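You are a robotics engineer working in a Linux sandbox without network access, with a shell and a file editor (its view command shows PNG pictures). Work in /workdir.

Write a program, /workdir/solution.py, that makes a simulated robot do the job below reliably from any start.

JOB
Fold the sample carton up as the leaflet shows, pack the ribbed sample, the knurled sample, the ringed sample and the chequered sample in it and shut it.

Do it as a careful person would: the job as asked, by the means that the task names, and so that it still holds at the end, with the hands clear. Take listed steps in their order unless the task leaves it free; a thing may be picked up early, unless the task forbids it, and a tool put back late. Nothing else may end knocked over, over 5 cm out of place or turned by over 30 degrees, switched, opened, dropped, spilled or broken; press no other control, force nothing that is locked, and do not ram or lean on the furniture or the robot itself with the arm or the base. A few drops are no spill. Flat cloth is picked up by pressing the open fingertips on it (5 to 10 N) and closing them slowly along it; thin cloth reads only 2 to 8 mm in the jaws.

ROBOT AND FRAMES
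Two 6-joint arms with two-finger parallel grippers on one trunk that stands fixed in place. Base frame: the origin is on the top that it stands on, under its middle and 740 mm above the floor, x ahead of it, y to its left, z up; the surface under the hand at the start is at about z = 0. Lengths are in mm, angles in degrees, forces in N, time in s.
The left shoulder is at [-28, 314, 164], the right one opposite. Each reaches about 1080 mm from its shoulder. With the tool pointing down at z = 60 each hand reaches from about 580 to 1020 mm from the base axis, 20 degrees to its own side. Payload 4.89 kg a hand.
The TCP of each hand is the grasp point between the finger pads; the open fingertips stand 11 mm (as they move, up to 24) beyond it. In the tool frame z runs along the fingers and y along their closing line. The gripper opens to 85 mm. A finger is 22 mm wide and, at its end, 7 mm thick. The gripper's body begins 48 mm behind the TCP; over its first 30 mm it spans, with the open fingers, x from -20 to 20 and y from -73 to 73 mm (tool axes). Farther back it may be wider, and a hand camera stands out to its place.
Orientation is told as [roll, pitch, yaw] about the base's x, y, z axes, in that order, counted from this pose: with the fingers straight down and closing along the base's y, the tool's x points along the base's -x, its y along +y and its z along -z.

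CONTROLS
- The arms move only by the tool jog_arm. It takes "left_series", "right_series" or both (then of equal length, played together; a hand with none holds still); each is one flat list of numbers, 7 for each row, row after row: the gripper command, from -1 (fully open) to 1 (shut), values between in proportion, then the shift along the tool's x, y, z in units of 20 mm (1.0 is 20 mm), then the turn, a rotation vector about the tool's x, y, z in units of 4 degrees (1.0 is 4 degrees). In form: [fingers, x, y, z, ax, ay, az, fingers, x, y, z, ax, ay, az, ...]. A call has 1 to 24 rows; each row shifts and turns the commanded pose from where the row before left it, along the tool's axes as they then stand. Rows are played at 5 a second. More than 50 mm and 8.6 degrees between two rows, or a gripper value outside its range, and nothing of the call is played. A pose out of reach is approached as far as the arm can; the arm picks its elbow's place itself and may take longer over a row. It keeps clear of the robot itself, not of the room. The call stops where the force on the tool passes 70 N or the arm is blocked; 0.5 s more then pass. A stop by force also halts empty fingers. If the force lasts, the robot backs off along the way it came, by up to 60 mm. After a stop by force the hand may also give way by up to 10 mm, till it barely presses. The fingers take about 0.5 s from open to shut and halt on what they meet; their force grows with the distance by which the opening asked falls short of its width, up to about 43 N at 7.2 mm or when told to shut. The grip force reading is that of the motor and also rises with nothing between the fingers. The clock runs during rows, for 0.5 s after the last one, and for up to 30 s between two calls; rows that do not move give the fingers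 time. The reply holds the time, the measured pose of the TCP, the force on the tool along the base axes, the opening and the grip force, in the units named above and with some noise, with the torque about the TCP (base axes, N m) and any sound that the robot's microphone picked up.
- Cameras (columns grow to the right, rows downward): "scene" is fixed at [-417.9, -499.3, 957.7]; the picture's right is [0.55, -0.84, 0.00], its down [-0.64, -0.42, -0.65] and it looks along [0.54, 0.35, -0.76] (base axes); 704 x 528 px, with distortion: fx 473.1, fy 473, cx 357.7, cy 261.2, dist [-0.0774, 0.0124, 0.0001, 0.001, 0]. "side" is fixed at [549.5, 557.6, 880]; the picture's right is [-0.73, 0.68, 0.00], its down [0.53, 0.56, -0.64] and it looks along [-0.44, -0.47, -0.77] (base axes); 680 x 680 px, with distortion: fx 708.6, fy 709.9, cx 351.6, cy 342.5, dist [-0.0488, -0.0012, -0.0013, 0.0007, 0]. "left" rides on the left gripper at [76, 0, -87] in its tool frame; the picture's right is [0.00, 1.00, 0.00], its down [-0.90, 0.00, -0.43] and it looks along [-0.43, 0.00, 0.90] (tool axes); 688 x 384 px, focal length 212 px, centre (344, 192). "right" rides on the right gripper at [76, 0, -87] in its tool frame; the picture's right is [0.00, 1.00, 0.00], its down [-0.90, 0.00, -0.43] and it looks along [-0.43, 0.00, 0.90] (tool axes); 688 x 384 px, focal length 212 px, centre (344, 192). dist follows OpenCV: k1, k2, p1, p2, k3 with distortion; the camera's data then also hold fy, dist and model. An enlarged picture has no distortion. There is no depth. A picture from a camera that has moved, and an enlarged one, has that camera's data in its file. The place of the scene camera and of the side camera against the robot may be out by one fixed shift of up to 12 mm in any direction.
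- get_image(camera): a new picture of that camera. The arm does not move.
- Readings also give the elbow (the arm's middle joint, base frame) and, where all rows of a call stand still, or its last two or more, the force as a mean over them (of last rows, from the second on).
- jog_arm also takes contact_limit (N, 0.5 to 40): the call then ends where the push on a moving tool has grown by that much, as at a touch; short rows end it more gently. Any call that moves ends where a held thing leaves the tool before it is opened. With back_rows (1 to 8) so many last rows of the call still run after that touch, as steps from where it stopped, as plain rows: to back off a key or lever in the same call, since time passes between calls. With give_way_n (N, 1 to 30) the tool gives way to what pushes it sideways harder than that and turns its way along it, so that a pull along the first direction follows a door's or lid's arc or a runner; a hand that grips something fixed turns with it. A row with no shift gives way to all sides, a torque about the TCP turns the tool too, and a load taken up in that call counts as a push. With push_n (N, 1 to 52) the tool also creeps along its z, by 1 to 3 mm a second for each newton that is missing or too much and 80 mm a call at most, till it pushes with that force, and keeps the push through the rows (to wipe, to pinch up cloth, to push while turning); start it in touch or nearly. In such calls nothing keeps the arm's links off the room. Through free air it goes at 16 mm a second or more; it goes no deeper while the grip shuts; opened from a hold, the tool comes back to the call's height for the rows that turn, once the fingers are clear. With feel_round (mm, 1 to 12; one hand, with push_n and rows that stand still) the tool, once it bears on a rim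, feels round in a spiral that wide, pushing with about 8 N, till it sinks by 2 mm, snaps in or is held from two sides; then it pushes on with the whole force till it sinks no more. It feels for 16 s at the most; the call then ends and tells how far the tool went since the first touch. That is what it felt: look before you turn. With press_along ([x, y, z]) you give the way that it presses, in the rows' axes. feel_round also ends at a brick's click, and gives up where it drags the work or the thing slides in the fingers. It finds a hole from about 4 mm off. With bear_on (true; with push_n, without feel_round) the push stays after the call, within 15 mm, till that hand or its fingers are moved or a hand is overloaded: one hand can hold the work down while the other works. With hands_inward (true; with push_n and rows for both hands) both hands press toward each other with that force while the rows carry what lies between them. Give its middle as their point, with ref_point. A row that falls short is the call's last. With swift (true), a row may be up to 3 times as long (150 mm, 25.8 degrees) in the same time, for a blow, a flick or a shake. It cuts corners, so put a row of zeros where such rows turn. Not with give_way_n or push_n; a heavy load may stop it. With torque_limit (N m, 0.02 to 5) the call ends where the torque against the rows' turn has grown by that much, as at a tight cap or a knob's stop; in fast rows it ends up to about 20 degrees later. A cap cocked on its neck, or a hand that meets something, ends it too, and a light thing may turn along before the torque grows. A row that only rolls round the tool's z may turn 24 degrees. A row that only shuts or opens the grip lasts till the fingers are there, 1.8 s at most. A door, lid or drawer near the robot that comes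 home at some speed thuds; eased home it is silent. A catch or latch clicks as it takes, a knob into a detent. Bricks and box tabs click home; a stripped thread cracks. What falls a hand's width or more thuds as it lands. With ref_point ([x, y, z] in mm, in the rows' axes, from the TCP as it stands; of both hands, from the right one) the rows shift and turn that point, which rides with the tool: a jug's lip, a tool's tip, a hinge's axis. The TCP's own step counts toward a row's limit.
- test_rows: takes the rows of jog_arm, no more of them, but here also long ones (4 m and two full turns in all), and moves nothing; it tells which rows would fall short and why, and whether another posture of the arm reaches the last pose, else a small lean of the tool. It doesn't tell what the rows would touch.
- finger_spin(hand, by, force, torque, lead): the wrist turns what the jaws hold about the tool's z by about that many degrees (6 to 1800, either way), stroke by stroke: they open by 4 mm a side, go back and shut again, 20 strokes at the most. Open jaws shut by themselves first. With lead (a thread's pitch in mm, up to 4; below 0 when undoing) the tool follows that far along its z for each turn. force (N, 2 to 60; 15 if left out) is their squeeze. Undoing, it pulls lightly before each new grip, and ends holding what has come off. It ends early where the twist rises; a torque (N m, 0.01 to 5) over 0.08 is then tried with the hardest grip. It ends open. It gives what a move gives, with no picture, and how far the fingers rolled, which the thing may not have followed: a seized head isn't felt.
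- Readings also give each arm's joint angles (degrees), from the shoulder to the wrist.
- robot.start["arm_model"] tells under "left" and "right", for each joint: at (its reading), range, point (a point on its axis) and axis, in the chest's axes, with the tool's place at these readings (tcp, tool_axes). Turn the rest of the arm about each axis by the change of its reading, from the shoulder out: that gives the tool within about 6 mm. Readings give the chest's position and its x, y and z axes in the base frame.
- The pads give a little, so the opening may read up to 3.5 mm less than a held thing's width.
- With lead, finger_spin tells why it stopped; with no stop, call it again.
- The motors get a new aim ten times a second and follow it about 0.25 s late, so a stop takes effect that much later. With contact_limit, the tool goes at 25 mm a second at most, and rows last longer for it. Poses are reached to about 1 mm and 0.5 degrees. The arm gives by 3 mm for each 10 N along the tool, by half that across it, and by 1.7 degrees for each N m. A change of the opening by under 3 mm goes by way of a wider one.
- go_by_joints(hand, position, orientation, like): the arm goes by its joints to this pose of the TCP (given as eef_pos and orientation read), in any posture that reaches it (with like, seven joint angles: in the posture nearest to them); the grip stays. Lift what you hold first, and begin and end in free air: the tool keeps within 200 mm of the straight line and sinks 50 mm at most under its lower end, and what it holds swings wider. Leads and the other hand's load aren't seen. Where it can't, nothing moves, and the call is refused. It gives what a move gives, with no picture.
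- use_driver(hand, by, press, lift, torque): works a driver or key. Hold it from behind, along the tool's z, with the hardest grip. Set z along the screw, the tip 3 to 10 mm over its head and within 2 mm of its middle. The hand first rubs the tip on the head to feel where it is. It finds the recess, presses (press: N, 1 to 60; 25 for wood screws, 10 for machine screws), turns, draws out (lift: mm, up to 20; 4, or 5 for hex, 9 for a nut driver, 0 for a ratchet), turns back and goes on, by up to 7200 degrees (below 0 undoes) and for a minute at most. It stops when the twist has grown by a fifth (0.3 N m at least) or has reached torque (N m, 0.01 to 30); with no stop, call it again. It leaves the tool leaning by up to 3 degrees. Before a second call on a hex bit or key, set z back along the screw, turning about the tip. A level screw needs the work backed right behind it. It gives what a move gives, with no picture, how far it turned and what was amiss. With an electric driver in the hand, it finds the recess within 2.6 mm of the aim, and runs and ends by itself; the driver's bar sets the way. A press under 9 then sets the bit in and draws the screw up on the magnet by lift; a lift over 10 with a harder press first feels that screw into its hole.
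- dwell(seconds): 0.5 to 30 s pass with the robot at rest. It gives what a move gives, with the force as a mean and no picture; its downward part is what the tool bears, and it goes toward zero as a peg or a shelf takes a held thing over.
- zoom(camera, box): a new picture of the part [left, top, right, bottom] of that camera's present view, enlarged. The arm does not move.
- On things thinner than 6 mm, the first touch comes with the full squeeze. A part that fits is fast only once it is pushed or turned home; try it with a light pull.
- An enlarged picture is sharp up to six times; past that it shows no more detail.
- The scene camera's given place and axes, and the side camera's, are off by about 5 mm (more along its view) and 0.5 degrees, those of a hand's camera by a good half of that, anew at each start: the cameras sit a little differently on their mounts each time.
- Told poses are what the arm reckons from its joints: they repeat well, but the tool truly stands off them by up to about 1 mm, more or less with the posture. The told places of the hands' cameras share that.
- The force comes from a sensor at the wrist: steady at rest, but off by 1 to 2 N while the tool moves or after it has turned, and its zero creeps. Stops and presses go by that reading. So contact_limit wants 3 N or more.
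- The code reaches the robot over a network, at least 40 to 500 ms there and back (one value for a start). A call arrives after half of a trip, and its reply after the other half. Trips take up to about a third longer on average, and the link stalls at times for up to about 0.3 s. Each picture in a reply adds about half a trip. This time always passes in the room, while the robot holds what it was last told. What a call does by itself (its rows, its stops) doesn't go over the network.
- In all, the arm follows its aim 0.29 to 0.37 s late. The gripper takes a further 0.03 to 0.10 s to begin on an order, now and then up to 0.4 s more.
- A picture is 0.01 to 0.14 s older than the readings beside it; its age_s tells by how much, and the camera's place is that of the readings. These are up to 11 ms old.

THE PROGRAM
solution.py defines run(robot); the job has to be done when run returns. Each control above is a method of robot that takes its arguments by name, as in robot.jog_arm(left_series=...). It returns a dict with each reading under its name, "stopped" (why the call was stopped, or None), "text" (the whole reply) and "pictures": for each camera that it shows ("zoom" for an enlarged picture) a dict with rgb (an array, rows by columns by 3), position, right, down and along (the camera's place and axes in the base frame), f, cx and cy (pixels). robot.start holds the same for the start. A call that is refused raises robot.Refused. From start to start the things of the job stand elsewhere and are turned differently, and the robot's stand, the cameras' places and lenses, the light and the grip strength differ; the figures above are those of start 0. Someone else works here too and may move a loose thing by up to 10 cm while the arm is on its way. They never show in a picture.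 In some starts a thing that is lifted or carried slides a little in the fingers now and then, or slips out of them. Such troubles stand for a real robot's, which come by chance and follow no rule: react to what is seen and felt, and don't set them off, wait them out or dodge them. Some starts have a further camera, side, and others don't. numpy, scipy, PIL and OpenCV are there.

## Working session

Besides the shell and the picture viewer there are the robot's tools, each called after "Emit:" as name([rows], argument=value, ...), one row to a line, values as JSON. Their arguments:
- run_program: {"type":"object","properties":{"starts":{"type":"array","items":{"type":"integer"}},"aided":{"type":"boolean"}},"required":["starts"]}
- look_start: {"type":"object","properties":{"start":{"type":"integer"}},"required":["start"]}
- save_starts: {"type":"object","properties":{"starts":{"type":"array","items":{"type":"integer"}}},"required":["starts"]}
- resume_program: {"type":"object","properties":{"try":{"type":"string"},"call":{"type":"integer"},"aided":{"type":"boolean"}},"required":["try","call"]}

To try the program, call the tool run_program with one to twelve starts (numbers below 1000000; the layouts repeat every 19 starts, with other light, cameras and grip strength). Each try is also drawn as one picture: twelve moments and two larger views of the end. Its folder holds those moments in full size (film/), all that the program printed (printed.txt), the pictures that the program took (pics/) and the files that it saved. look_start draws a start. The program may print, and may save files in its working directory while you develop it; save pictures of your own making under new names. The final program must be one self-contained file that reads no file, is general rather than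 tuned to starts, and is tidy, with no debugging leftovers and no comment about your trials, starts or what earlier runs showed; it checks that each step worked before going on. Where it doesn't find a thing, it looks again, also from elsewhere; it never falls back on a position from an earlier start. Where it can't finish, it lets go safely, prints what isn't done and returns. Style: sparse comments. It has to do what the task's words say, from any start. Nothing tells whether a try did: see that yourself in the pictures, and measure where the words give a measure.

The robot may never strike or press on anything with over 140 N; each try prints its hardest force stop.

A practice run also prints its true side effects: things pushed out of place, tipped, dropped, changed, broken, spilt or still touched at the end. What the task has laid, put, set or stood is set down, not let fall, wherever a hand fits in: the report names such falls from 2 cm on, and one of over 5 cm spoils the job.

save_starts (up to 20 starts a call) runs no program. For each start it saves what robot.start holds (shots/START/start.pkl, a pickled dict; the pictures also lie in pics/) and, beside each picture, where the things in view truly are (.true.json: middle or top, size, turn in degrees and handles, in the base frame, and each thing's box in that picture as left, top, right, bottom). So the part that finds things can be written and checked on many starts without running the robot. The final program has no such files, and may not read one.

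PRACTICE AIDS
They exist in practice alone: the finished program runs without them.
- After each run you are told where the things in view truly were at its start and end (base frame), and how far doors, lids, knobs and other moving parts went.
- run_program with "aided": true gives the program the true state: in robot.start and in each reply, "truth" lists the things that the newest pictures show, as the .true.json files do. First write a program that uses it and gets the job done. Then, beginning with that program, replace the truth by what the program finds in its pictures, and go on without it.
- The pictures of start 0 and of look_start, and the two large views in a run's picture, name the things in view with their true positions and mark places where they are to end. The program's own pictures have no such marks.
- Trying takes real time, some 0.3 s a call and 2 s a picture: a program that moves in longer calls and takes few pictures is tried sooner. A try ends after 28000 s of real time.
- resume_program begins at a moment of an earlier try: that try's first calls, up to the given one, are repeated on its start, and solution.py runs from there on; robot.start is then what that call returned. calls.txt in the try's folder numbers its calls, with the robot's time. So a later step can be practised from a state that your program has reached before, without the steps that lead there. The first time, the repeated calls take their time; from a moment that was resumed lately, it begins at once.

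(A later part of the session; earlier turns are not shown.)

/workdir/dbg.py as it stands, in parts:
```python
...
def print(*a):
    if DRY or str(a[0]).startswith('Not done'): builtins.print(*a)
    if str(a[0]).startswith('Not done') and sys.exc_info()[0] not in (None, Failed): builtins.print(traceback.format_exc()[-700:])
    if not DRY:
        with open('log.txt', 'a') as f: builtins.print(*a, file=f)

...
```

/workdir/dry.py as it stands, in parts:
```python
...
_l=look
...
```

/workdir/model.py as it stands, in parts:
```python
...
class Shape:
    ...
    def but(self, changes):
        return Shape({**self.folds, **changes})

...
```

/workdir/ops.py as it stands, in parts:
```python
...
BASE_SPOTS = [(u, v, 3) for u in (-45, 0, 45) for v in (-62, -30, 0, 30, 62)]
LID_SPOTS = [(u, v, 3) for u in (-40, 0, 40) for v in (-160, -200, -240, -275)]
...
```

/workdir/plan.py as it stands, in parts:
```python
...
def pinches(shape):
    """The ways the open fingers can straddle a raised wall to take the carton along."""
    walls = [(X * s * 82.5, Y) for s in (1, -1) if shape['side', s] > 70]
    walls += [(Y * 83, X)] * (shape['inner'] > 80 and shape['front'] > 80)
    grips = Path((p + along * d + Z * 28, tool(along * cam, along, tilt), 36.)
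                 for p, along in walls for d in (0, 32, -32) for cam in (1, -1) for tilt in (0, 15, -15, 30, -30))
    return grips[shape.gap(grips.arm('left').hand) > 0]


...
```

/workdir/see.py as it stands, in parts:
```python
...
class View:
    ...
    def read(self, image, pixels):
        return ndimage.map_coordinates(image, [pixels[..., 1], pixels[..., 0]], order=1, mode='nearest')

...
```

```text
truly, parts that move: sample carton left lid wing turns from 90 (shut) to 0 (open) degrees: 0 at the start, 0 to 0.4 on the way, 0.4 at the end; sample carton left back ear turns from 90 (shut) to 0 (open) degrees: 0 at the start, -27.9 to 154.9 on the way, 85.5 at the end; sample carton left side turns from 90 (shut) to 0 (open) degrees: -0 at the start, -0 to 146.6 on the way, 87.4 at the end; sample carton left front ear turns from 90 (shut) to 0 (open) degrees: -0 at the start, -27.9 to 156.1 on the way, 85.9 at the end; sample carton back wall turns from 90 (shut) to 0 (open) degrees: -0 at the start, -1.8 to 2 on the way, 0.1 at the end; sample carton lid turns from 90 (shut) to 0 (open) degrees: 0 at the start, -0.1 to 2.4 on the way, -0.1 at the end; sample carton right back ear turns from 90 (shut) to 0 (open) degrees: 0 at the start, -27.9 to 155.8 on the way, 85.6 at the end; sample carton right side turns from 90 (shut) to 0 (open) degrees: -0 at the start, -0 to 146.7 on the way, 87.5 at the end
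Not done: roll the front wall over; crease the flap; crease the wings; raise the back wall; pack the samples; shut the lid. Reason: can't multiply sequence by non-int of type 'numpy.bool'.
   steps[title]()
    ~~~~~~~~~~~~^^
  File "solution.py", line 1637, in double_wall
    self.fold(82, *rolling)
    ~~~~~~~~~^^^^^^^^^^^^^^
  File "solution.py", line 1631, in fold
    self.attempt(todo, make_task, act, after)
    ~~~~~~~~~~~~^^^^^^^^^^^^^^^^^^^^^^^^^^^^^
  File "solution.py", line 1615, in attempt
    task, W, way = self.prepare([make_task(self.shape, name) for name in creases])
                                 ~~~~~~~~~^^^^^^^^^^^^^^^^^^
  File "solution.py", line 568, in roll_task
    spots = [s for s in BASE_SPOTS + LID_SPOTS * sprung if s[1] <= 0]
                                     ~~~~~~~~~~^~~~~~~~
TypeError: can't multiply sequence by non-int of type 'numpy.bool'

start 61: the program ran to its end; ended at 537 s after 244 calls; force stops 0; side effects: none; picture: runs/062_start61/film.png
truly, at the start (base frame, mm): sample carton middle [41.0, 228.0, 2.0], turned -163.0 degrees; ribbed sample middle [238.0, -405.0, 16.0], turned 15.0 degrees; sample carton inside top [41.0, 226.0, 3.0], turned -163.0 degrees; knurled sample middle [221.0, -331.0, 16.0], turned 10.0 degrees; ringed sample middle [204.0, -257.0, 16.0], turned 15.0 degrees; chequered sample middle [188.0, -183.0, 16.0], turned 11.0 degrees; sample carton leaflet middle [454.0, 118.0, 133.0], turned -88.0 degrees; sample carton left lid wing middle [198.0, 42.0, 2.0], turned to 0.0 degrees (shut 90.0, open 0.0); sample carton lid flap middle [133.0, -80.0, 2.0], turned to 0.0 degrees (shut 90.0, open 0.0); sample board middle [213.0, -296.0, 4.0], turned 13.0 degrees
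truly, at the end (base frame, mm): sample carton middle [117.0, 121.0, 2.0], turned 122.0 degrees; ribbed sample middle [238.0, -405.0, 16.0], turned 15.0 degrees; sample carton inside top [116.0, 120.0, 3.0], turned 122.0 degrees; knurled sample middle [221.0, -331.0, 16.0], turned 10.0 degrees; ringed sample middle [204.0, -257.0, 16.0], turned 15.0 degrees; chequered sample middle [188.0, -183.0, 16.0], turned 11.0 degrees; sample carton left back ear middle [73.0, 29.0, 29.0], turned to 84.2 degrees (shut 90.0, open 0.0); sample carton left side middle [161.0, 51.0, 27.0], turned to 86.6 degrees (shut 90.0, open 0.0); sample carton right back ear middle [16.0, 122.0, 28.0], turned to 84.6 degrees (shut 90.0, open 0.0); sample carton back wall middle [22.0, 62.0, 2.0], turned to 0.0 degrees (shut 90.0, open 0.0); sample carton left front ear middle [219.0, 121.0, 29.0], turned to 84.0 degrees (shut 90.0, open 0.0); sample carton right side middle [74.0, 191.0, 27.0], turned to 87.5 degrees (shut 90.0, open 0.0); sample carton left lid wing middle [-20.0, -79.0, 2.0], turned to 0.3 degrees (shut 90.0, open 0.0); sample carton lid middle [-69.0, 5.0, 2.0], turned to -0.1 degrees (shut 90.0, open 0.0); sample carton right front ear middle [161.0, 212.0, 28.0], turned to 85.7 degrees (shut 90.0, open 0.0); sample carton front wall middle [212.0, 180.0, 9.0], turned to 16.1 degrees (shut 90.0, open 0.0)
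truly, parts that move: sample carton left lid wing turns from 90 (shut) to 0 (open) degrees: 0 at the start, 0 to 0.4 on the way, 0.3 at the end; sample carton lid flap turns from 90 (shut) to 0 (open) degrees: 0 at the start, 0 to 0.4 on the way, 0.4 at the end; sample carton left back ear turns from 90 (shut) to 0 (open) degrees: 0 at the start, -25.5 to 148.6 on the way, 84.2 at the end; sample carton left side turns from 90 (shut) to 0 (open) degrees: -0 at the start, -0 to 145.4 on the way, 86.6 at the end; sample carton back wall turns from 90 (shut) to 0 (open) degrees: -0 at the start, -0.6 to 2 on the way, 0 at the end; sample carton right back ear turns from 90 (shut) to 0 (open) degrees: 0 at the start, -27.9 to 154.6 on the way, 84.6 at the end; sample carton lid turns from 90 (shut) to 0 (open) degrees: 0 at the start, -0.3 to 0.4 on the way, -0.1 at the end; sample carton right side turns from 90 (shut) to 0 (open) degrees: -0 at the start, -0 to 146.8 on the way, 87.5 at the end
Not done: roll the front wall over; crease the flap; crease the wings; raise the back wall; pack the samples; shut the lid. Reason: can't multiply sequence by non-int of type 'numpy.bool'.
   steps[title]()
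    ~~~~~~~~~~~~^^
  File "solution.py", line 1637, in double_wall
    self.fold(82, *rolling)
    ~~~~~~~~~^^^^^^^^^^^^^^
  File "solution.py", line 1631, in fold
    self.attempt(todo, make_task, act, after)
    ~~~~~~~~~~~~^^^^^^^^^^^^^^^^^^^^^^^^^^^^^
  File "solution.py", line 1615, in attempt
    task, W, way = self.prepare([make_task(self.shape, name) for name in creases])
                                 ~~~~~~~~~^^^^^^^^^^^^^^^^^^
  File "solution.py", line 568, in roll_task
    spots = [s for s in BASE_SPOTS + LID_SPOTS * sprung if s[1] <= 0]
                                     ~~~~~~~~~~^~~~~~~~
TypeError: can't multiply sequence by non-int of type 'numpy.bool'

start 62: the program ran to its end; ended at 581 s after 253 calls; force stops 0; side effects: none; picture: runs/062_start62/film.png
truly, at the start (base frame, mm): sample carton middle [175.0, 230.0, 2.0], turned 174.0 degrees; ribbed sample middle [70.0, -174.0, 16.0], turned -119.0 degrees; sample carton inside top [174.0, 228.0, 3.0], turned 174.0 degrees; knurled sample middle [135.0, -213.0, 16.0], turned -124.0 degrees; ringed sample middle [200.0, -253.0, 16.0], turned -120.0 degrees; chequered sample middle [264.0, -293.0, 16.0], turned -123.0 degrees; sample carton leaflet middle [480.0, 76.0, 133.0], turned -91.0 degrees; sample carton left side middle [281.0, 219.0, 2.0], turned to -0.0 degrees (shut 90.0, open 0.0)
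truly, at the end (base frame, mm): sample carton middle [154.0, 151.0, 2.0], turned 108.0 degrees; ribbed sample middle [68.0, -177.0, 16.0], turned -118.0 degrees; sample carton inside top [152.0, 150.0, 3.0], turned 108.0 degrees; knurled sample middle [133.0, -216.0, 16.0], turned -123.0 degrees; ringed sample middle [198.0, -255.0, 16.0], turned -119.0 degrees; chequered sample middle [264.0, -293.0, 16.0], turned -122.0 degrees; sample carton left back ear middle [89.0, 73.0, 28.0], turned to 85.6 degrees (shut 90.0, open 0.0); sample carton left side middle [179.0, 72.0, 27.0], turned to 87.2 degrees (shut 90.0, open 0.0); sample carton right back ear middle [56.0, 176.0, 28.0], turned to 85.0 degrees (shut 90.0, open 0.0); sample carton back wall middle [47.0, 117.0, 2.0], turned to 0.1 degrees (shut 90.0, open 0.0); sample carton left front ear middle [252.0, 126.0, 28.0], turned to 85.3 degrees (shut 90.0, open 0.0); sample carton right side middle [129.0, 229.0, 27.0], turned to 87.7 degrees (shut 90.0, open 0.0); sample carton left lid wing middle [-29.0, -9.0, 2.0], turned to 0.1 degrees (shut 90.0, open 0.0); sample carton lid middle [-55.0, 84.0, 2.0], turned to -0.1 degrees (shut 90.0, open 0.0); sample carton right front ear middle [219.0, 228.0, 28.0], turned to 85.1 degrees (shut 90.0, open 0.0); sample carton front wall middle [260.0, 184.0, 9.0], turned to 15.8 degrees (shut 90.0, open 0.0)
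truly, parts that move: sample carton left side turns from 90 (shut) to 0 (open) degrees: -0 at the start, -0 to 146.6 on the way, 87.2 at the end; sample carton back wall turns from 90 (shut) to 0 (open) degrees: -0 at the start, -2.5 to 2 on the way, 0.1 at the end; sample carton left back ear turns from 90 (shut) to 0 (open) degrees: 0 at the start, -27.9 to 155.7 on the way, 85.6 at the end; sample carton front wall turns from 90 (shut) to 0 (open) degrees: -0 at the start, -0.1 to 15.8 on the way, 15.8 at the end; sample carton right side turns from 90 (shut) to 0 (open) degrees: -0 at the start, -0 to 146.9 on the way, 87.7 at the end; sample carton left front ear turns from 90 (shut) to 0 (open) degrees: -0 at the start, -27.9 to 155.4 on the way, 85.3 at the end; sample carton right back ear turns from 90 (shut) to 0 (open) degrees: 0 at the start, -28.4 to 155 on the way, 85 at the end; sample carton lid turns from 90 (shut) to 0 (open) degrees: 0 at the start, -0.4 to 2.9 on the way, -0.1 at the end
Not done: roll the front wall over; crease the flap; crease the wings; raise the back wall; pack the samples; shut the lid. Reason: can't multiply sequence by non-int of type 'numpy.bool'.
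   steps[title]()
    ~~~~~~~~~~~~^^
  File "solution.py", line 1637, in double_wall
    self.fold(82, *rolling)
    ~~~~~~~~~^^^^^^^^^^^^^^
  File "solution.py", line 1631, in fold
    self.attempt(todo, make_task, act, after)
    ~~~~~~~~~~~~^^^^^^^^^^^^^^^^^^^^^^^^^^^^^
  File "solution.py", line 1615, in attempt
    task, W, way = self.prepare([make_task(self.shape, name) for name in creases])
                                 ~~~~~~~~~^^^^^^^^^^^^^^^^^^
  File "solution.py", line 568, in roll_task
    spots = [s for s in BASE_SPOTS + LID_SPOTS * sprung if s[1] <= 0]
                                     ~~~~~~~~~~^~~~~~~~
TypeError: can't multiply sequence by non-int of type 'numpy.bool'

start 63: the program ran to its end; ended at 525 s after 227 calls; force stops 0; side effects: none; picture: runs/062_start63/film.png
truly, at the start (base frame, mm): sample carton middle [210.0, 164.0, 2.0], turned 179.0 degrees; ribbed sample middle [204.0, -254.0, 16.0], turned -108.0 degrees; sample carton inside top [210.0, 162.0, 3.0], turned 179.0 degrees; knurled sample middle [275.0, -280.0, 16.0], turned -113.0 degrees; ringed sample middle [347.0, -307.0, 16.0], turned -109.0 degrees; chequered sample middle [418.0, -334.0, 16.0], turned -112.0 degrees; sample carton leaflet middle [453.0, 102.0, 133.0], turned -86.0 degrees; sample carton left back ear middle [315.0, 51.0, 2.0], turned to 0.0 degrees (shut 90.0, open 0.0); sample carton left side middle [317.0, 162.0, 2.0], turned to -0.0 degrees (shut 90.0, open 0.0); sample carton left lid wing middle [303.0, -60.0, 2.0], turned to 0.0 degrees (shut 90.0, open 0.0); sample carton left front ear middle [319.0, 275.0, 2.0], turned to -0.0 degrees (shut 90.0, open 0.0); sample carton back wall middle [208.0, 52.0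, 2.0], turned to -0.0 degrees (shut 90.0, open 0.0)
truly, at the end (base frame, mm): sample carton middle [101.0, 167.0, 2.0], turned 132.0 degrees; ribbed sample middle [204.0, -254.0, 16.0], turned -108.0 degrees; sample carton inside top [100.0, 166.0, 3.0], turned 132.0 degrees; knurled sample middle [275.0, -280.0, 16.0], turned -113.0 degrees; ringed sample middle [347.0, -307.0, 16.0], turned -109.0 degrees; chequered sample middle [418.0, -334.0, 16.0], turned -112.0 degrees; sample carton left back ear middle [73.0, 68.0, 28.0], turned to 83.0 degrees (shut 90.0, open 0.0); sample carton left side middle [156.0, 105.0, 27.0], turned to 87.6 degrees (shut 90.0, open 0.0); sample carton right back ear middle [1.0, 150.0, 29.0], turned to 85.8 degrees (shut 90.0, open 0.0); sample carton back wall middle [17.0, 91.0, 2.0], turned to 0.1 degrees (shut 90.0, open 0.0); sample carton left front ear middle [200.0, 185.0, 28.0], turned to 84.6 degrees (shut 90.0, open 0.0); sample carton right side middle [45.0, 228.0, 27.0], turned to 86.7 degrees (shut 90.0, open 0.0); sample carton left lid wing middle [0.0, -54.0, 2.0], turned to 0.3 degrees (shut 90.0, open 0.0); sample carton lid middle [-62.0, 20.0, 2.0], turned to -0.2 degrees (shut 90.0, open 0.0); sample carton right front ear middle [128.0, 264.0, 29.0], turned to 84.7 degrees (shut 90.0, open 0.0); sample carton front wall middle [183.0, 241.0, 8.0], turned to 15.7 degrees (shut 90.0, open 0.0)
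truly, parts that move: sample carton left back ear turns from 90 (shut) to 0 (open) degrees: 0 at the start, -27.9 to 150.8 on the way, 83 at the end; sample carton left side turns from 90 (shut) to 0 (open) degrees: -0 at the start, -0 to 146.8 on the way, 87.6 at the end; sample carton left lid wing turns from 90 (shut) to 0 (open) degrees: 0 at the start, 0 to 0.3 on the way, 0.3 at the end; sample carton left front ear turns from 90 (shut) to 0 (open) degrees: -0 at the start, -27.9 to 153.9 on the way, 84.6 at the end; sample carton back wall turns from 90 (shut) to 0 (open) degrees: -0 at the start, -2.4 to 0.4 on the way, 0.1 at the end; sample carton front wall turns from 90 (shut) to 0 (open) degrees: -0 at the start, -1.2 to 15.7 on the way, 15.7 at the end; sample carton lid flap turns from 90 (shut) to 0 (open) degrees: 0 at the start, 0 to 0.4 on the way, 0.4 at the end; sample carton wall top turns from 90 (shut) to 0 (open) degrees: -0 at the start, -0.4 to 14.3 on the way, 5.4 at the end
Not done: roll the front wall over; crease the flap; crease the wings; raise the back wall; pack the samples; shut the lid. Reason: can't multiply sequence by non-int of type 'numpy.bool'.
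   steps[title]()
    ~~~~~~~~~~~~^^
  File "solution.py", line 1637, in double_wall
    self.fold(82, *rolling)
    ~~~~~~~~~^^^^^^^^^^^^^^
  File "solution.py", line 1631, in fold
    self.attempt(todo, make_task, act, after)
    ~~~~~~~~~~~~^^^^^^^^^^^^^^^^^^^^^^^^^^^^^
  File "solution.py", line 1615, in attempt
    task, W, way = self.prepare([make_task(self.shape, name) for name in creases])
                                 ~~~~~~~~~^^^^^^^^^^^^^^^^^^
  File "solution.py", line 568, in roll_task
    spots = [s for s in BASE_SPOTS + LID_SPOTS * sprung if s[1] <= 0]
                                     ~~~~~~~~~~^~~~~~~~
TypeError: can't multiply sequence by non-int of type 'numpy.bool'

start 64: the program ran to its end; ended at 501 s after 226 calls; force stops 0; side effects: none; picture: runs/062_start64/film.png
truly, at the start (base frame, mm): sample carton middle [47.0, 225.0, 2.0], turned 151.0 degrees; ribbed sample middle [242.0, -308.0, 16.0], turned 84.0 degrees; sample carton inside top [46.0, 223.0, 3.0], turned 151.0 degrees; knurled sample middle [167.0, -296.0, 16.0], turned 79.0 degrees; ringed sample middle [92.0, -284.0, 16.0], turned 83.0 degrees; chequered sample middle [16.0, -273.0, 16.0], turned 79.0 degrees; sample carton leaflet middle [385.0, 34.0, 133.0], turned -100.0 degrees
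truly, at the end (base frame, mm): sample carton middle [72.0, 157.0, 2.0], turned 77.0 degrees; ribbed sample middle [242.0, -308.0, 16.0], turned 84.0 degrees; sample carton inside top [70.0, 157.0, 3.0], turned 77.0 degrees; ringed sample middle [92.0, -284.0, 16.0], turned 83.0 degrees; chequered sample middle [16.0, -273.0, 16.0], turned 79.0 degrees; sample carton left back ear middle [-24.0, 123.0, 28.0], turned to 85.6 degrees (shut 90.0, open 0.0); sample carton left side middle [53.0, 77.0, 27.0], turned to 87.5 degrees (shut 90.0, open 0.0); sample carton right back ear middle [1.0, 229.0, 29.0], turned to 85.4 degrees (shut 90.0, open 0.0); sample carton back wall middle [-38.0, 182.0, 2.0], turned to 0.2 degrees (shut 90.0, open 0.0); sample carton right side middle [90.0, 238.0, 27.0], turned to 86.7 degrees (shut 90.0, open 0.0); sample carton left front ear middle [143.0, 86.0, 28.0], turned to 85.3 degrees (shut 90.0, open 0.0); sample carton lid middle [-142.0, 206.0, 2.0], turned to -0.3 degrees (shut 90.0, open 0.0); sample carton left lid wing middle [-167.0, 112.0, 2.0], turned to 0.3 degrees (shut 90.0, open 0.0); sample carton right front ear middle [167.0, 190.0, 29.0], turned to 84.9 degrees (shut 90.0, open 0.0); sample carton front wall middle [180.0, 132.0, 9.0], turned to 15.9 degrees (shut 90.0, open 0.0); sample carton right lid wing middle [-124.0, 301.0, 2.0], turned to 0.3 degrees (shut 90.0, open 0.0)
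truly, parts that move: sample carton left front ear turns from 90 (shut) to 0 (open) degrees: -0 at the start, -27.9 to 154.8 on the way, 85.3 at the end; sample carton left side turns from 90 (shut) to 0 (open) degrees: -0 at the start, -0 to 146.7 on the way, 87.5 at the end; sample carton back wall turns from 90 (shut) to 0 (open) degrees: -0 at the start, -1.2 to 0.3 on the way, 0.2 at the end; sample carton left back ear turns from 90 (shut) to 0 (open) degrees: 0 at the start, -27.9 to 155.1 on the way, 85.6 at the end; sample carton right side turns from 90 (shut) to 0 (open) degrees: 0 at the start, 0 to 146.7 on the way, 86.7 at the end; sample carton right back ear turns from 90 (shut) to 0 (open) degrees: 0 at the start, -27.9 to 155.8 on the way, 85.4 at the end; sample carton front wall turns from 90 (shut) to 0 (open) degrees: -0 at the start, -1.4 to 15.9 on the way, 15.9 at the end; sample carton lid turns from 90 (shut) to 0 (open) degrees: -0 at the start, -0.3 to 1.9 on the way, -0.3 at the end
Not done: roll the front wall over; crease the flap; crease the wings; raise the back wall; pack the samples; shut the lid. Reason: can't multiply sequence by non-int of type 'numpy.bool'.
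   steps[title]()
    ~~~~~~~~~~~~^^
  File "solution.py", line 1637, in double_wall
    self.fold(82, *rolling)
    ~~~~~~~~~^^^^^^^^^^^^^^
  File "solution.py", line 1631, in fold
    self.attempt(todo, make_task, act, after)
    ~~~~~~~~~~~~^^^^^^^^^^^^^^^^^^^^^^^^^^^^^
  File "solution.py", line 1615, in attempt
    task, W, way = self.prepare([make_task(self.shape, name) for name in creases])
                                 ~~~~~~~~~^^^^^^^^^^^^^^^^^^
  File "solution.py", line 568, in roll_task
    spots = [s for s in BASE_SPOTS + LID_SPOTS * sprung if s[1] <= 0]
                                     ~~~~~~~~~~^~~~~~~~
TypeError: can't multiply sequence by non-int of type 'numpy.bool'

start 65: the program ran to its end; ended at 703 s after 314 calls; force stops 0; side effects: none; picture: runs/062_start65/film.png
truly, at the start (base frame, mm): sample carton middle [89.0, 235.0, 2.0], turned -155.0 degrees; ribbed sample middle [307.0, -166.0, 16.0], turned 154.0 degrees; sample carton inside top [90.0, 234.0, 3.0], turned -155.0 degrees; knurled sample middle [271.0, -233.0, 16.0], turned 149.0 degrees; ringed sample middle [234.0, -300.0, 16.0], turned 153.0 degrees; chequered sample middle [197.0, -366.0, 16.0], turned 150.0 degrees; sample carton leaflet middle [400.0, 143.0, 133.0], turned -83.0 degrees; sample carton lid flap middle [224.0, -57.0, 2.0], turned to 0.0 degrees (shut 90.0, open 0.0); sample carton left lid wing middle [270.0, 74.0, 2.0], turned to 0.0 degrees (shut 90.0, open 0.0); sample carton lid middle [181.0, 36.0, 2.0], turned to 0.0 degrees (shut 90.0, open 0.0); sample board middle [253.0, -265.0, 4.0], turned 151.0 degrees; sample carton left back ear middle [233.0, 178.0, 2.0], turned to 0.0 degrees (shut 90.0, open 0.0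); sample carton right lid wing middle [95.0, -8.0, 2.0], turned to 0.0 degrees (shut 90.0, open 0.0); sample carton back wall middle [136.0, 133.0, 2.0], turned to -0.0 degrees (shut 90.0, open 0.0); sample carton right back ear middle [39.0, 89.0, 2.0], turned to 0.0 degrees (shut 90.0, open 0.0)
truly, at the end (base frame, mm): sample carton middle [70.0, 143.0, 2.0], turned 77.0 degrees; ribbed sample middle [307.0, -166.0, 16.0], turned 154.0 degrees; sample carton inside top [68.0, 143.0, 3.0], turned 77.0 degrees; knurled sample middle [271.0, -233.0, 16.0], turned 149.0 degrees; ringed sample middle [234.0, -300.0, 16.0], turned 153.0 degrees; chequered sample middle [197.0, -366.0, 16.0], turned 150.0 degrees; sample carton left back ear middle [-26.0, 110.0, 28.0], turned to 85.6 degrees (shut 90.0, open 0.0); sample carton left side middle [51.0, 63.0, 27.0], turned to 87.6 degrees (shut 90.0, open 0.0); sample carton right back ear middle [-1.0, 215.0, 28.0], turned to 85.5 degrees (shut 90.0, open 0.0); sample carton left front ear middle [141.0, 71.0, 28.0], turned to 84.0 degrees (shut 90.0, open 0.0); sample carton right side middle [89.0, 223.0, 27.0], turned to 88.2 degrees (shut 90.0, open 0.0); sample carton back wall middle [-39.0, 169.0, 2.0], turned to 0.1 degrees (shut 90.0, open 0.0); sample carton right front ear middle [165.0, 175.0, 28.0], turned to 85.8 degrees (shut 90.0, open 0.0); sample carton front wall middle [178.0, 117.0, 9.0], turned to 16.2 degrees (shut 90.0, open 0.0); sample carton wall top middle [205.0, 111.0, 17.0], turned to 2.0 degrees (shut 90.0, open 0.0); sample carton inner wall middle [229.0, 105.0, 30.0], turned to 10.9 degrees (shut 90.0, open 0.0)
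truly, parts that move: sample carton lid flap turns from 90 (shut) to 0 (open) degrees: 0 at the start, 0 to 0.4 on the way, 0.4 at the end; sample carton left lid wing turns from 90 (shut) to 0 (open) degrees: 0 at the start, 0 to 0.3 on the way, 0.3 at the end; sample carton lid turns from 90 (shut) to 0 (open) degrees: 0 at the start, -0.6 to 0.2 on the way, -0.2 at the end; sample carton left back ear turns from 90 (shut) to 0 (open) degrees: 0 at the start, -27.9 to 155.8 on the way, 85.6 at the end; sample carton right lid wing turns from 90 (shut) to 0 (open) degrees: 0 at the start, 0 to 0.3 on the way, 0.3 at the end; sample carton back wall turns from 90 (shut) to 0 (open) degrees: -0 at the start, -0.8 to 0.6 on the way, 0.1 at the end; sample carton right back ear turns from 90 (shut) to 0 (open) degrees: 0 at the start, -31.7 to 155.7 on the way, 85.5 at the end; sample carton left side turns from 90 (shut) to 0 (open) degrees: -0 at the start, -0 to 146.8 on the way, 87.6 at the end
Not done: roll the front wall over; crease the flap; crease the wings; raise the back wall; pack the samples; shut the lid. Reason: can't multiply sequence by non-int of type 'numpy.bool'.
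   steps[title]()
    ~~~~~~~~~~~~^^
  File "solution.py", line 1637, in double_wall
    self.fold(82, *rolling)
    ~~~~~~~~~^^^^^^^^^^^^^^
  File "solution.py", line 1631, in fold
    self.attempt(todo, make_task, act, after)
    ~~~~~~~~~~~~^^^^^^^^^^^^^^^^^^^^^^^^^^^^^
  File "solution.py", line 1615, in attempt
    task, W, way = self.prepare([make_task(self.shape, name) for name in creases])
                                 ~~~~~~~~~^^^^^^^^^^^^^^^^^^
  File "solution.py", line 568, in roll_task
    spots = [s for s in BASE_SPOTS + LID_SPOTS * sprung if s[1] <= 0]
                                     ~~~~~~~~~~^~~~~~~~
TypeError: can't multiply sequence by non-int of type 'numpy.bool'

start 66: the program ran to its end; ended at 530 s after 226 calls; force stops 0; side effects: none; picture: runs/062_start66/film.png
truly, at the start (base frame, mm): sample carton middle [83.0, 182.0, 2.0], turned 158.0 degrees; ribbed sample middle [190.0, -284.0, 16.0], turned -72.0 degrees; sample carton inside top [82.0, 180.0, 3.0], turned 158.0 degrees; knurled sample middle [263.0, -264.0, 16.0], turned -77.0 degrees; ringed sample middle [337.0, -243.0, 16.0], turned -73.0 degrees; chequered sample middle [410.0, -223.0, 16.0], turned -76.0 degrees; sample carton leaflet middle [461.0, 125.0, 133.0], turned -90.0 degrees; sample board middle [298.0, -254.0, 4.0], turned -74.0 degrees
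truly, at the end (base frame, mm): sample carton middle [136.0, 191.0, 2.0], turned 94.0 degrees; ribbed sample middle [190.0, -284.0, 16.0], turned -72.0 degrees; sample carton inside top [134.0, 191.0, 3.0], turned 94.0 degrees; knurled sample middle [263.0, -264.0, 16.0], turned -77.0 degrees; ringed sample middle [337.0, -243.0, 16.0], turned -73.0 degrees; chequered sample middle [410.0, -223.0, 16.0], turned -76.0 degrees; sample carton left back ear middle [55.0, 131.0, 28.0], turned to 86.1 degrees (shut 90.0, open 0.0); sample carton left side middle [142.0, 109.0, 27.0], turned to 87.0 degrees (shut 90.0, open 0.0); sample carton right back ear middle [47.0, 239.0, 28.0], turned to 85.6 degrees (shut 90.0, open 0.0); sample carton back wall middle [24.0, 184.0, 2.0], turned to 0.1 degrees (shut 90.0, open 0.0); sample carton left front ear middle [226.0, 144.0, 29.0], turned to 82.9 degrees (shut 90.0, open 0.0); sample carton right side middle [130.0, 274.0, 27.0], turned to 87.4 degrees (shut 90.0, open 0.0); sample carton left lid wing middle [-79.0, 79.0, 2.0], turned to 0.3 degrees (shut 90.0, open 0.0); sample carton lid middle [-83.0, 176.0, 2.0], turned to -0.1 degrees (shut 90.0, open 0.0); sample carton right front ear middle [218.0, 251.0, 28.0], turned to 85.6 degrees (shut 90.0, open 0.0); sample carton front wall middle [247.0, 199.0, 8.0], turned to 15.6 degrees (shut 90.0, open 0.0)
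truly, parts that move: sample carton left front ear turns from 90 (shut) to 0 (open) degrees: -0 at the start, -33.6 to 141 on the way, 82.9 at the end; sample carton left side turns from 90 (shut) to 0 (open) degrees: -0 at the start, -0 to 148.1 on the way, 87 at the end; sample carton front wall turns from 90 (shut) to 0 (open) degrees: -0 at the start, -0 to 15.6 on the way, 15.6 at the end; sample carton wall top turns from 90 (shut) to 0 (open) degrees: -0 at the start, -0 to 14 on the way, 5.2 at the end; sample carton inner wall turns from 90 (shut) to 0 (open) degrees: -0 at the start, -0 to 19.3 on the way, 9.3 at the end; sample carton back wall turns from 90 (shut) to 0 (open) degrees: -0 at the start, -5.7 to 1.9 on the way, 0.1 at the end; sample carton left back ear turns from 90 (shut) to 0 (open) degrees: 0 at the start, -33.6 to 155.8 on the way, 86.1 at the end; sample carton right side turns from 90 (shut) to 0 (open) degrees: -0 at the start, -0 to 146.5 on the way, 87.4 at the end
Not done: roll the front wall over; crease the flap; crease the wings; raise the back wall; pack the samples; shut the lid. Reason: can't multiply sequence by non-int of type 'numpy.bool'.
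   steps[title]()
    ~~~~~~~~~~~~^^
  File "solution.py", line 1637, in double_wall
    self.fold(82, *rolling)
    ~~~~~~~~~^^^^^^^^^^^^^^
  File "solution.py", line 1631, in fold
    self.attempt(todo, make_task, act, after)
    ~~~~~~~~~~~~^^^^^^^^^^^^^^^^^^^^^^^^^^^^^
  File "solution.py", line 1615, in attempt
    task, W, way = self.prepare([make_task(self.shape, name) for name in creases])
                                 ~~~~~~~~~^^^^^^^^^^^^^^^^^^
  File "solution.py", line 568, in roll_task
    spots = [s for s in BASE_SPOTS + LID_SPOTS * sprung if s[1] <= 0]
                                     ~~~~~~~~~~^~~~~~~~
TypeError: can't multiply sequence by non-int of type 'numpy.bool'
```

```bash
cd /workdir; python3 - <<'E'
def sub(f,a,b):
    s=open(f).read(); assert s.count(a)==1,(f,a,s.count(a)); open(f,'w').write(s.replace(a,b))
sub('ops.py',"spots = [s for s in BASE_SPOTS + LID_SPOTS * sprung if s[1] <= 0]","spots = [s for s in BASE_SPOTS if s[1] <= 0] + (LID_SPOTS if sprung else [])")
sub('plan.py',"""    walls += [(Y * 83, X)] * (shape['inner'] > 80 and shape['front'] > 80)
""","""    if shape['inner'] > 80 and shape['front'] > 80:
        walls.append((Y * 83, X))
""")
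sub('dry.py',"    _l(b)\n","    b.shape=b.shape.but({k:np.float64(v)+.01 for k,v in b.shape.folds.items()}); _l(b)\n")
sub('dbg.py',"traceback.format_exc()[-700:]","traceback.format_exc()[-300:]")
E
grep -n "\] \* (\|\] \* [a-z]" *.py | grep -v "^solution\|^dbg\|^vt" | cut -c1-170 | head -20
cut -c1-170 runs/062_start57/log.txt | head -70
```

```text
act.py:39:        tip = P + R[:, :, 2] * tip_z(w)[:, None] + np.sin(np.linspace(0, np.pi, n))[:, None] * swerve
core.py:5:    return sum(R[:, i] * half * np.clip(200 * (R[:, i] @ way), -1, 1) for i, half in ((0, 11), (1, 6.5)))
core.py:37:        return Path(zip(self.tcp + self.R[:, :, 2] * tip_z(w), self.R, np.full(len(self), w)))
core.py:44:        return self.tip - self.R[:, :, 2] * tip_z(self.w)[:, None]
core.py:53:            far = np.linalg.norm(q - Q[:, 2] * tip_z(v) - p + R[:, 2] * tip_z(w))
core.py:90:        return pose(V(*self.last[h + '_eef_pos']) + R[:, 2] * tip_z(w), R, w)
job.py:38:                seen = (abs(p[:, :2]) < p[:, 2:] * (1.5, .85)).all(1) & ~behind_balls(eye, points, np.vstack([A.all[i], MAST]))
kin.py:64:    c = a[..., None, :] + (b - a)[..., None, :] * t
ops.py:78:        return on_lid(V(s * 74, -240, 34), min(a, 90), max(0, a - 90)) + R[:, 2] * (9 - off), R, w
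ops.py:87:    ahead = R[:, 1] * np.sign(R[1, 1])
ops.py:94:    ahead = R[:, 1] * np.sign(R[1, 1])
probe.py:12:        return pose(V(rng.uniform(-60, 400), SIDE[h] * rng.uniform(-330, 450), rng.choice([rng.uniform(10, 120), rng.uniform(10, 380)])), R, rng.choice([0., 0
probe.py:39:        P = {o: r1 + other[[0] * (len(r2) + 12)], h: b.at[h][[0] * (len(r1) - 1)] + r2 + line[i - 9:i + 4]}
see.py:172:        normal = along[:, ::-1] * (1, -1) / (np.linalg.norm(along, axis=1)[:, None] + 1e-6)
see.py:183:        across, along = dot(apart, self.normal[:, None]), dot(apart, self.normal[:, None, ::-1] * (1, -1))
see.py:194:        uv = eyes[:, None, :2] + d[..., :2] * t[..., None]
see.py:201:        pixels = self.pixel[:, None] + self.normal[:, None] * steps[:, None]
see.py:202:        along = (self.normal[:, ::-1] * (1.5, -1.5))[:, None]
see.py:237:    firm = V(20, 20, 10, *[6] * len(creases), *[1.5, 1.5, 1.5, .12, .12, .12] * len(cameras)) ** -2
[10 t12]   sample ribbed True [  97.  -284.2   27.1    7. ] err [ 0.  -5.2 -0.9  0. ]
[10 t12]   sample knurled True [ 164.  -250.8   22.8    7. ] err [-2.  -3.8 -0.2  0. ]
[10 t12]   sample ringed True [ 233.5 -217.8   26.1    7. ] err [-1.5 -3.8 -0.9  0. ]
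[10 t12]   sample chequered True [ 302.  -184.2   22.8    7. ] err [-2.  -2.2 -0.2  0. ]
[10 t12] stock True [[408.0, 182.0, -99.0], [194.0, -239.0, 26.0]] cpu 1
[24 t39] look l 0.98 [ 20.2 165.6 -15. ] moved [-0.  0. -0.] err [ 0.2  0.6 -0. ]  Fmax 4 cpu 0
[37 t58] look l 0.97 [ 20.3 165.4 -14.9] moved [-0. -0. -0.] err [0.3 0.4 0.1]  Fmax 4 cpu 0
[50 t76] look l 0.97 [ 20.2 165.1 -14.9] moved [-0. -0. -0.] err [0.2 0.1 0.1]  Fmax 4 cpu 0
[50 t76] calibrated [ 20.2 165.1 -14.9] {'left': array([ 2. , -0.3, -0. ,  0.1, -0.2,  0.1]), 'right': array([0., 0., 0., 0., 0., 0.])}
[50 t76]   sample ribbed True [  97.  -281.    27.1    7. ] err [ 0.  -2.  -0.9  0. ]
[50 t76]   sample knurled True [ 165.5 -247.5   21.7    7. ] err [-0.5 -0.5 -1.3  0. ]
[50 t76]   sample ringed True [ 233.5 -215.5   27.1    7. ] err [-1.5 -1.5  0.1  0. ]
[50 t76]   sample chequered True [ 302.5 -182.    23.9    7. ] err [-1.5  0.   0.9  0. ]
[50 t76] stock True [[410.0, 188.0, -99.0], [198.0, -234.0, 26.0]] cpu 1
[53 t80] look l 0.97 [ 20.2 165.3 -14.9] moved [-0.  0.  0.] err [0.2 0.3 0.1]  Fmax 1 cpu 0
[53 t80] plan ('side', 1) right [ 40.2 185.3 -14.9] cost 0 room 10 legs 2 cpu 3
[64 t99] look l 0.98 [ 33.7 177.1 -15. ] moved [-6. -8. -0.] err [-0.3  0.1 -0. ] ls=-0/0 lfe=-0/0 lbe=-0/0 rs=1/0 rfe=0 rbe=-0/0 Fmax 17 cpu 3
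[64 t99] plan ('side', 1) right [ 33.7 177.1 -15. ] cost 0 room 10 legs 1 cpu 0
[79 t127]   bear [-0.6 -0.3  0. ] 14 N
[88 t158] look l 0.97 [ 32.6 175.3 -15. ] moved [-1. -2.  0.] err [-0.4  0.3 -0. ] ls=87/87 lfe=-14/-13 lbe=-15/-13 rs=1/0 rfe=1 rbe=-1/0 Fmax 15 cpu 3
[88 t158] plan ('side', -1) left [ 52.6 135.3 -30. ] cost 15 room 9 legs 3 cpu 3
[100 t184] look l 0.98 [ 53.1 135.  -30.2] moved [ 0. -0. -0.] err [ 0.1 -0.  -0.2] ls=88/87 lfe=-13/-13 lbe=-14/-13 rs=-1/0 rfe=3/0 rbe=0/0 Fmax 5 cpu 3
[100 t184] plan ('side', -1) left [ 53.1 135.  -30.2] cost 0 room 7 legs 1 cpu 0
[117 t215]   bear [1.4 0.  1.6] 14 N
[126 t244] look l 0.97 [ 54.9 133.6 -29.2] moved [ 2. -1.  1.] err [-0.1 -0.4 -0.2] ls=87/87 lfe=-13/-13 lbe=-14/-13 rs=87/86 rfe=-11/-12 rbe=-12/-12 Fmax 15 cpu 4
[126 t244] plan ('ear', 1, 1) left [ 54.9 133.6 -29.2] cost 15 room 10 legs 1 cpu 1
[143 t291] look l 0.98 [ 55.  134.8 -29.1] moved [0. 1. 0.] err [-0.   0.8 -0.1] lfe=86/86 lbe=-14/-13 rfe=-11/-12 rbe=-12/-12 Fmax 4 cpu 3
[143 t291] plan ('ear', -1, -1) left [ 95.  154.8 -29.1] cost 21 room 10 legs 3 cpu 16
[155 t331] look l 0.98 [ 93.6 154.9 -29.2] moved [-1.  0. -0.] err [ 0.6  0.9 -0.2] lfe=86/86 lbe=-14/-13 rfe=-11/-12 rbe=-12/-12 Fmax 3 cpu 3
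[155 t331] plan ('ear', -1, -1) left [ 93.6 154.9 -29.2] cost 21 room 10 legs 1 cpu 0
Trying again: the fold is out of reach
[170 t362] look l 0.97 [ 93.1 154.4 -29.2] moved [-1. -0. -0.] err [ 0.1  0.4 -0.2] lfe=86/86 lbe=-13/-13 rfe=-11/-12 rbe=-12/-12 Fmax 3 cpu 3
[170 t362] plan ('ear', -1, -1) left [ 93.1 154.4 -29.2] cost 21 room 10 legs 1 cpu 13
Trying again: the fold is out of reach
[185 t405] look l 0.99 [ 92.9 154.7 -29.2] moved [-0.  0.  0.] err [-0.1  0.7 -0.2] lfe=86/86 lbe=-13/-13 rfe=-11/-12 rbe=-11/-12 Fmax 2 cpu 3
[185 t405] plan ('ear', -1, -1) left [112.9 154.7 -44.2] cost 15 room 10 legs 3 cpu 14
[196 t443] look l 0.97 [113.3 153.9 -44.1] moved [ 0. -1.  0.] err [ 0.3 -0.1 -0.1] lfe=86/86 lbe=-14/-13 rfe=-13/-12 rbe=-12/-12 Fmax 2 cpu 3
[196 t443] plan ('ear', -1, -1) left [113.3 153.9 -44.1] cost 15 room 10 legs 1 cpu 12
   STOP 208 stopped in row 8 (left hand): the held thing left the tool; the commanded pose is now the 
[216 t500] look l 0.98 [114.4 152.3 -44.2] moved [ 1. -2. -0.] err [ 0.4  0.3 -0.2] lfe=86/86 lbe=-14/-13 rfe=-12/-12 rbe=86/84 Fmax 7 cpu 3
[216 t500] plan ('ear', 1, -1) right [134.4 152.3 -29.2] cost 21 room 10 legs 3 cpu 11
[229 t537] look l 0.98 [135.  151.8 -29.2] moved [ 1. -0. -0.] err [ 0.  -0.2 -0.2] lfe=86/86 lbe=-14/-13 rfe=-12/-12 rbe=86/84 Fmax 7 cpu 3
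[229 t537] plan ('ear', 1, -1) right [135.  151.8 -29.2] cost 21 room 10 legs 1 cpu 0
[246 t579] look l 0.98 [135.5 152.3 -29.2] moved [0. 0. 0.] err [-0.5  0.3 -0.2] lfe=90/86 lbe=84/85 rfe=-12/-12 rbe=85/84 Fmax 7 cpu 3
[246 t579] plan ('ear', -1, 1) right [ 95.5 192.3 -89.2] cost 21 room 10 legs 9 cpu 12
[258 t620] look l 0.99 [ 94.4 191.8 -88.7] moved [-1. -0.  0.] err [ 0.4 -0.2  0.3] lfe=86/86 lbe=89/85 rfe=-12/-12 rbe=90/84 Fmax 5 cpu 4
[258 t620] plan ('ear', -1, 1) right [ 94.4 191.8 -88.7] cost 15 room 10 legs 1 cpu 0
   STOP 270 stopped in row 10 (right hand): the held thing left the tool; the commanded pose is now th
[276 t670] look l 1.00 [ 92.4 190.8 -88.7] moved [-2. -1.  0.] err [ 0.4 -0.2  0.3] lfe=86/86 lbe=89/85 rfe=84/85 rbe=89/84 Fmax 7 cpu 3
[276 t670] plan front left [ 72.4 190.8 -88.7] cost 0 room 10 legs 2 cpu 2
[287 t696] look l 1.00 [ 72.5 190.2 -88.9] moved [ 0. -1. -0.] err [ 0.5 -0.8  0.1] fw=-1/0 wt=-1 iw=4 Fmax 6 cpu 2
[287 t696] plan front left [ 72.5 190.2 -88.9] cost 0 room 10 legs 1 cpu 1
[304 t728]   bear [-0.8 -1.9  0.1] 15 N
[313 t751] look l 0.96 [ 72.5 191.  -89.3] moved [-0.  1. -0.] err [ 0.5 -1.  -0.3] fw=19/16 wt=-1 iw=4 Fmax 16 cpu 2
Not done: roll the front wall over; crease the flap; crease the wings; raise the back wall; pack the samples; shut the lid. Reason: can't multiply sequence by non-int of 
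END 313 fw=16 iw=11 lbe=85 lfe=86 ls=88 rbe=84 rfe=85 rs=86 wt=2
```

```bash
cd /workdir; for i in $(seq 55 66); do echo "== $i $(grep -c ' look ' runs/062_start$i/log.txt) looks"; grep -h "again\|STOP\|SHORT\|hover\|False" runs/062_start$i/log.txt | grep -v "left the tool" | cut -c1-170; done
```

```text
== 55 14 looks
== 56 17 looks
Trying again: the fold is out of reach
Trying again: the fold is out of reach
== 57 20 looks
Trying again: the fold is out of reach
Trying again: the fold is out of reach
== 58 9 looks
== 59 13 looks
== 60 13 looks
== 61 13 looks
== 62 13 looks
Trying again: the fold is out of reach
== 63 12 looks
== 64 13 looks
== 65 20 looks
   SHORT 205 the right arm fell short {'left': [74.8, -14.3, 156.0, 137.4, 104.4, 60.3], 'right': [65.5, 28.6, 95.3, 121.4, 75.4, -99.7]} ['ow 14 (row 14: the arm would m
Trying again: the right arm fell short
   SHORT 207 the right arm fell short {'left': [74.8, -14.3, 155.9, 137.4, 104.4, 60.3], 'right': [65.4, 28.6, 95.1, 121.2, 75.3, -99.8]} ['ow 1 (row 1: the arm would mee
   SHORT 208 the right arm fell short {'left': [74.8, -14.4, 156.0, 137.5, 104.4, 60.2], 'right': [65.4, 28.6, 95.1, 121.2, 75.3, -99.7]} ['ow 1 (row 1: the arm would mee
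== 66 12 looks
```

```bash
cd /workdir; grep -B3 -A6 "SHORT 205" runs/062_start65/log.txt | cut -c1-330; grep -h "calibrated" runs/062_start*/log.txt | cut -c1-150; sed -n '11,26p' runs/062_start57/calls.txt | cut -c1-150; grep -B1 "out of reach" runs/062_start{56,62}/log.txt | cut -c1-150;  grep -h " look " runs/062_start*/log.txt | awk '{print $5}' | sort | uniq -c | head -8
```

```text
[193 t418] look l 0.96 [ 87.4 151.3 -14.7] moved [-1.  0. -0.] err [-0.6  1.3  0.3] lfe=0/1 lbe=87/86 rfe=-18 rbe=-15/-15 Fmax 17 cpu 3
[193 t418] plan ('ear', 1, 1) right [ 87.4 151.3 -14.7] cost 15 room 7 legs 1 cpu 0
   STOP 203 stopped in row 8 (right hand): the held thing left the tool; the commanded pose is now the
   SHORT 205 the right arm fell short {'left': [74.8, -14.3, 156.0, 137.4, 104.4, 60.3], 'right': [65.5, 28.6, 95.3, 121.4, 75.4, -99.7]} ['ow 14 (row 14: the arm would meet the other arm; short by 7.0 mm and 0.0 degrees)']
Trying again: the right arm fell short
   SHORT 207 the right arm fell short {'left': [74.8, -14.3, 155.9, 137.4, 104.4, 60.3], 'right': [65.4, 28.6, 95.1, 121.2, 75.3, -99.8]} ['ow 1 (row 1: the arm would meet the other arm; short by 12.0 mm and 0.0 degrees)']
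   SHORT 208 the right arm fell short {'left': [74.8, -14.4, 156.0, 137.5, 104.4, 60.2], 'right': [65.4, 28.6, 95.1, 121.2, 75.3, -99.7]} ['ow 1 (row 1: the arm would meet the other arm; short by 14.0 mm and 0.0 degrees)']
[215 t466] look l 0.97 [ 86.7 150.1 -14.4] moved [-1. -1.  0.] err [-0.3  1.1 -0.4] lfe=85/84 lbe=88/86 rfe=-18/-18 rbe=-15/-15 Fmax 7 cpu 3
[215 t466] plan ('ear', -1, -1) left [ 66.7 230.1   0.6] cost 0 room 8 legs 5 cpu 9
[226 t497] look l 0.98 [ 67.2 229.    0.6] moved [ 0. -1.  0.] err [ 0.2  0.  -0.4] lfe=85/84 lbe=88/86 rfe=-18/-18 rbe=-16/-15 Fmax 8 cpu 2
[37 t68] calibrated [ 64.3 236.1  33.8] {'left': array([-0.6, -1.8,  0.9,  0.1,  0. ,  0.1]), 'right': array([ 2.6, -0.3, -5.1, -0.1, -0.1, -0. ])}
[30 t52] calibrated [ 28.6 201.2  10.8] {'left': array([ 0. , -1.6, -5. , -0.1,  0. , -0.2]), 'right': array([ 1.1, -3.1, -0.6, -0.1, -0. ,  0.1])}
[50 t76] calibrated [ 20.2 165.1 -14.9] {'left': array([ 2. , -0.3, -0. ,  0.1, -0.2,  0.1]), 'right': array([0., 0., 0., 0., 0., 0.])}
[34 t54] calibrated [167.1 182.4 -29.7] {'left': array([-0.4, -2.8,  0.2,  0.1, -0.1, -0.2]), 'right': array([-0.2,  2. ,  1.6, -0.5,  0.1, -0.3])}
[27 t44] calibrated [ 72.2 179.9 -23.4] {'left': array([ 0. ,  1.1,  0.4, -0.1, -0. ,  0.2]), 'right': array([-2.5,  0.8,  0.1,  0. ,  0.3,  0.1])}
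[32 t57] calibrated [ 34.3 168.7   4. ] {'left': array([ 2.6,  0.7,  2.8,  0.2, -0.1,  0.1]), 'right': array([ 0.3,  3.4,  0.7,  0.2, -0. ,  0.1])}
[31 t53] calibrated [ 40.3 228.9  16.6] {'left': array([-0.1, -1. ,  5.2,  0. ,  0.1, -0.2]), 'right': array([-4.2,  1.6,  0.1,  0. , -0. ,  0.5])}
[31 t52] calibrated [175.5 230.8  -6. ] {'left': array([-2.9, -0.7,  1.4,  0.1,  0.1,  0.1]), 'right': array([ 0.4,  2.8, -5.5, -0. ,  0.1,  0.2])}
[30 t53] calibrated [210.5 164.7  -1.3] {'left': array([-1.8, -2.8, -1.7, -0. , -0. , -0.1]), 'right': array([-2.9,  1.9, -2.5,  0.2, -0. , -0.3])}
[24 t40] calibrated [ 46.7 225.  -28.9] {'left': array([-1.6,  2.3,  3.4,  0.2, -0.1,  0. ]), 'right': array([-0.1,  1.2,  3.2,  0.1,  0. ,  0. ])}
[37 t67] calibrated [ 89.3 235.8  24.7] {'left': array([ 0.9,  2.2, -4.3,  0.2,  0.1, -0. ]), 'right': array([ 0.5,  2.7, -5.5, -0.2, -0.3,  0. ])}
[27 t45] calibrated [ 82.6 182.5 -22.1] {'left': array([ 1.2,  2.4, -0.7, -0.1, -0.1, -0.1]), 'right': array([ 2. , -2.2,  1.9, -0.1, -0.1, -0. ])}
11 15.3 s test_rows
12 20.9 s jog_arm
13 24.7 s jog_arm
14 24.9 s zoom
15 25.3 s test_rows
16 28.1 s jog_arm
17 28.3 s zoom
18 28.6 s test_rows
19 34.3 s jog_arm
20 36.9 s jog_arm
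21 37.0 s zoom
22 37.6 s test_rows
23 39.2 s jog_arm
24 39.3 s zoom
25 39.7 s test_rows
26 45.3 s jog_arm
runs/062_start56/log.txt-[45 t79] plan ('side', -1) right [ 58.8 214.4   9.6] cost 15 room 6 legs 1 cpu 1
runs/062_start56/log.txt:Trying again: the fold is out of reach
--
runs/062_start56/log.txt-[224 t517] plan ('ear', -1, 1) left [129.7 121.7 -66.6] cost 0 room 5 legs 1 cpu 0
runs/062_start56/log.txt:Trying again: the fold is out of reach
--
runs/062_start62/log.txt-[197 t448] plan ('ear', -1, 1) left [155.6 146.9 -73.3] cost 21 room 9 legs 1 cpu 0
runs/062_start62/log.txt:Trying again: the fold is out of reach
      1 0.24
      1 0.26
      1 0.27
      1 0.29
      2 0.94
      8 0.95
     14 0.96
     33 0.97
```

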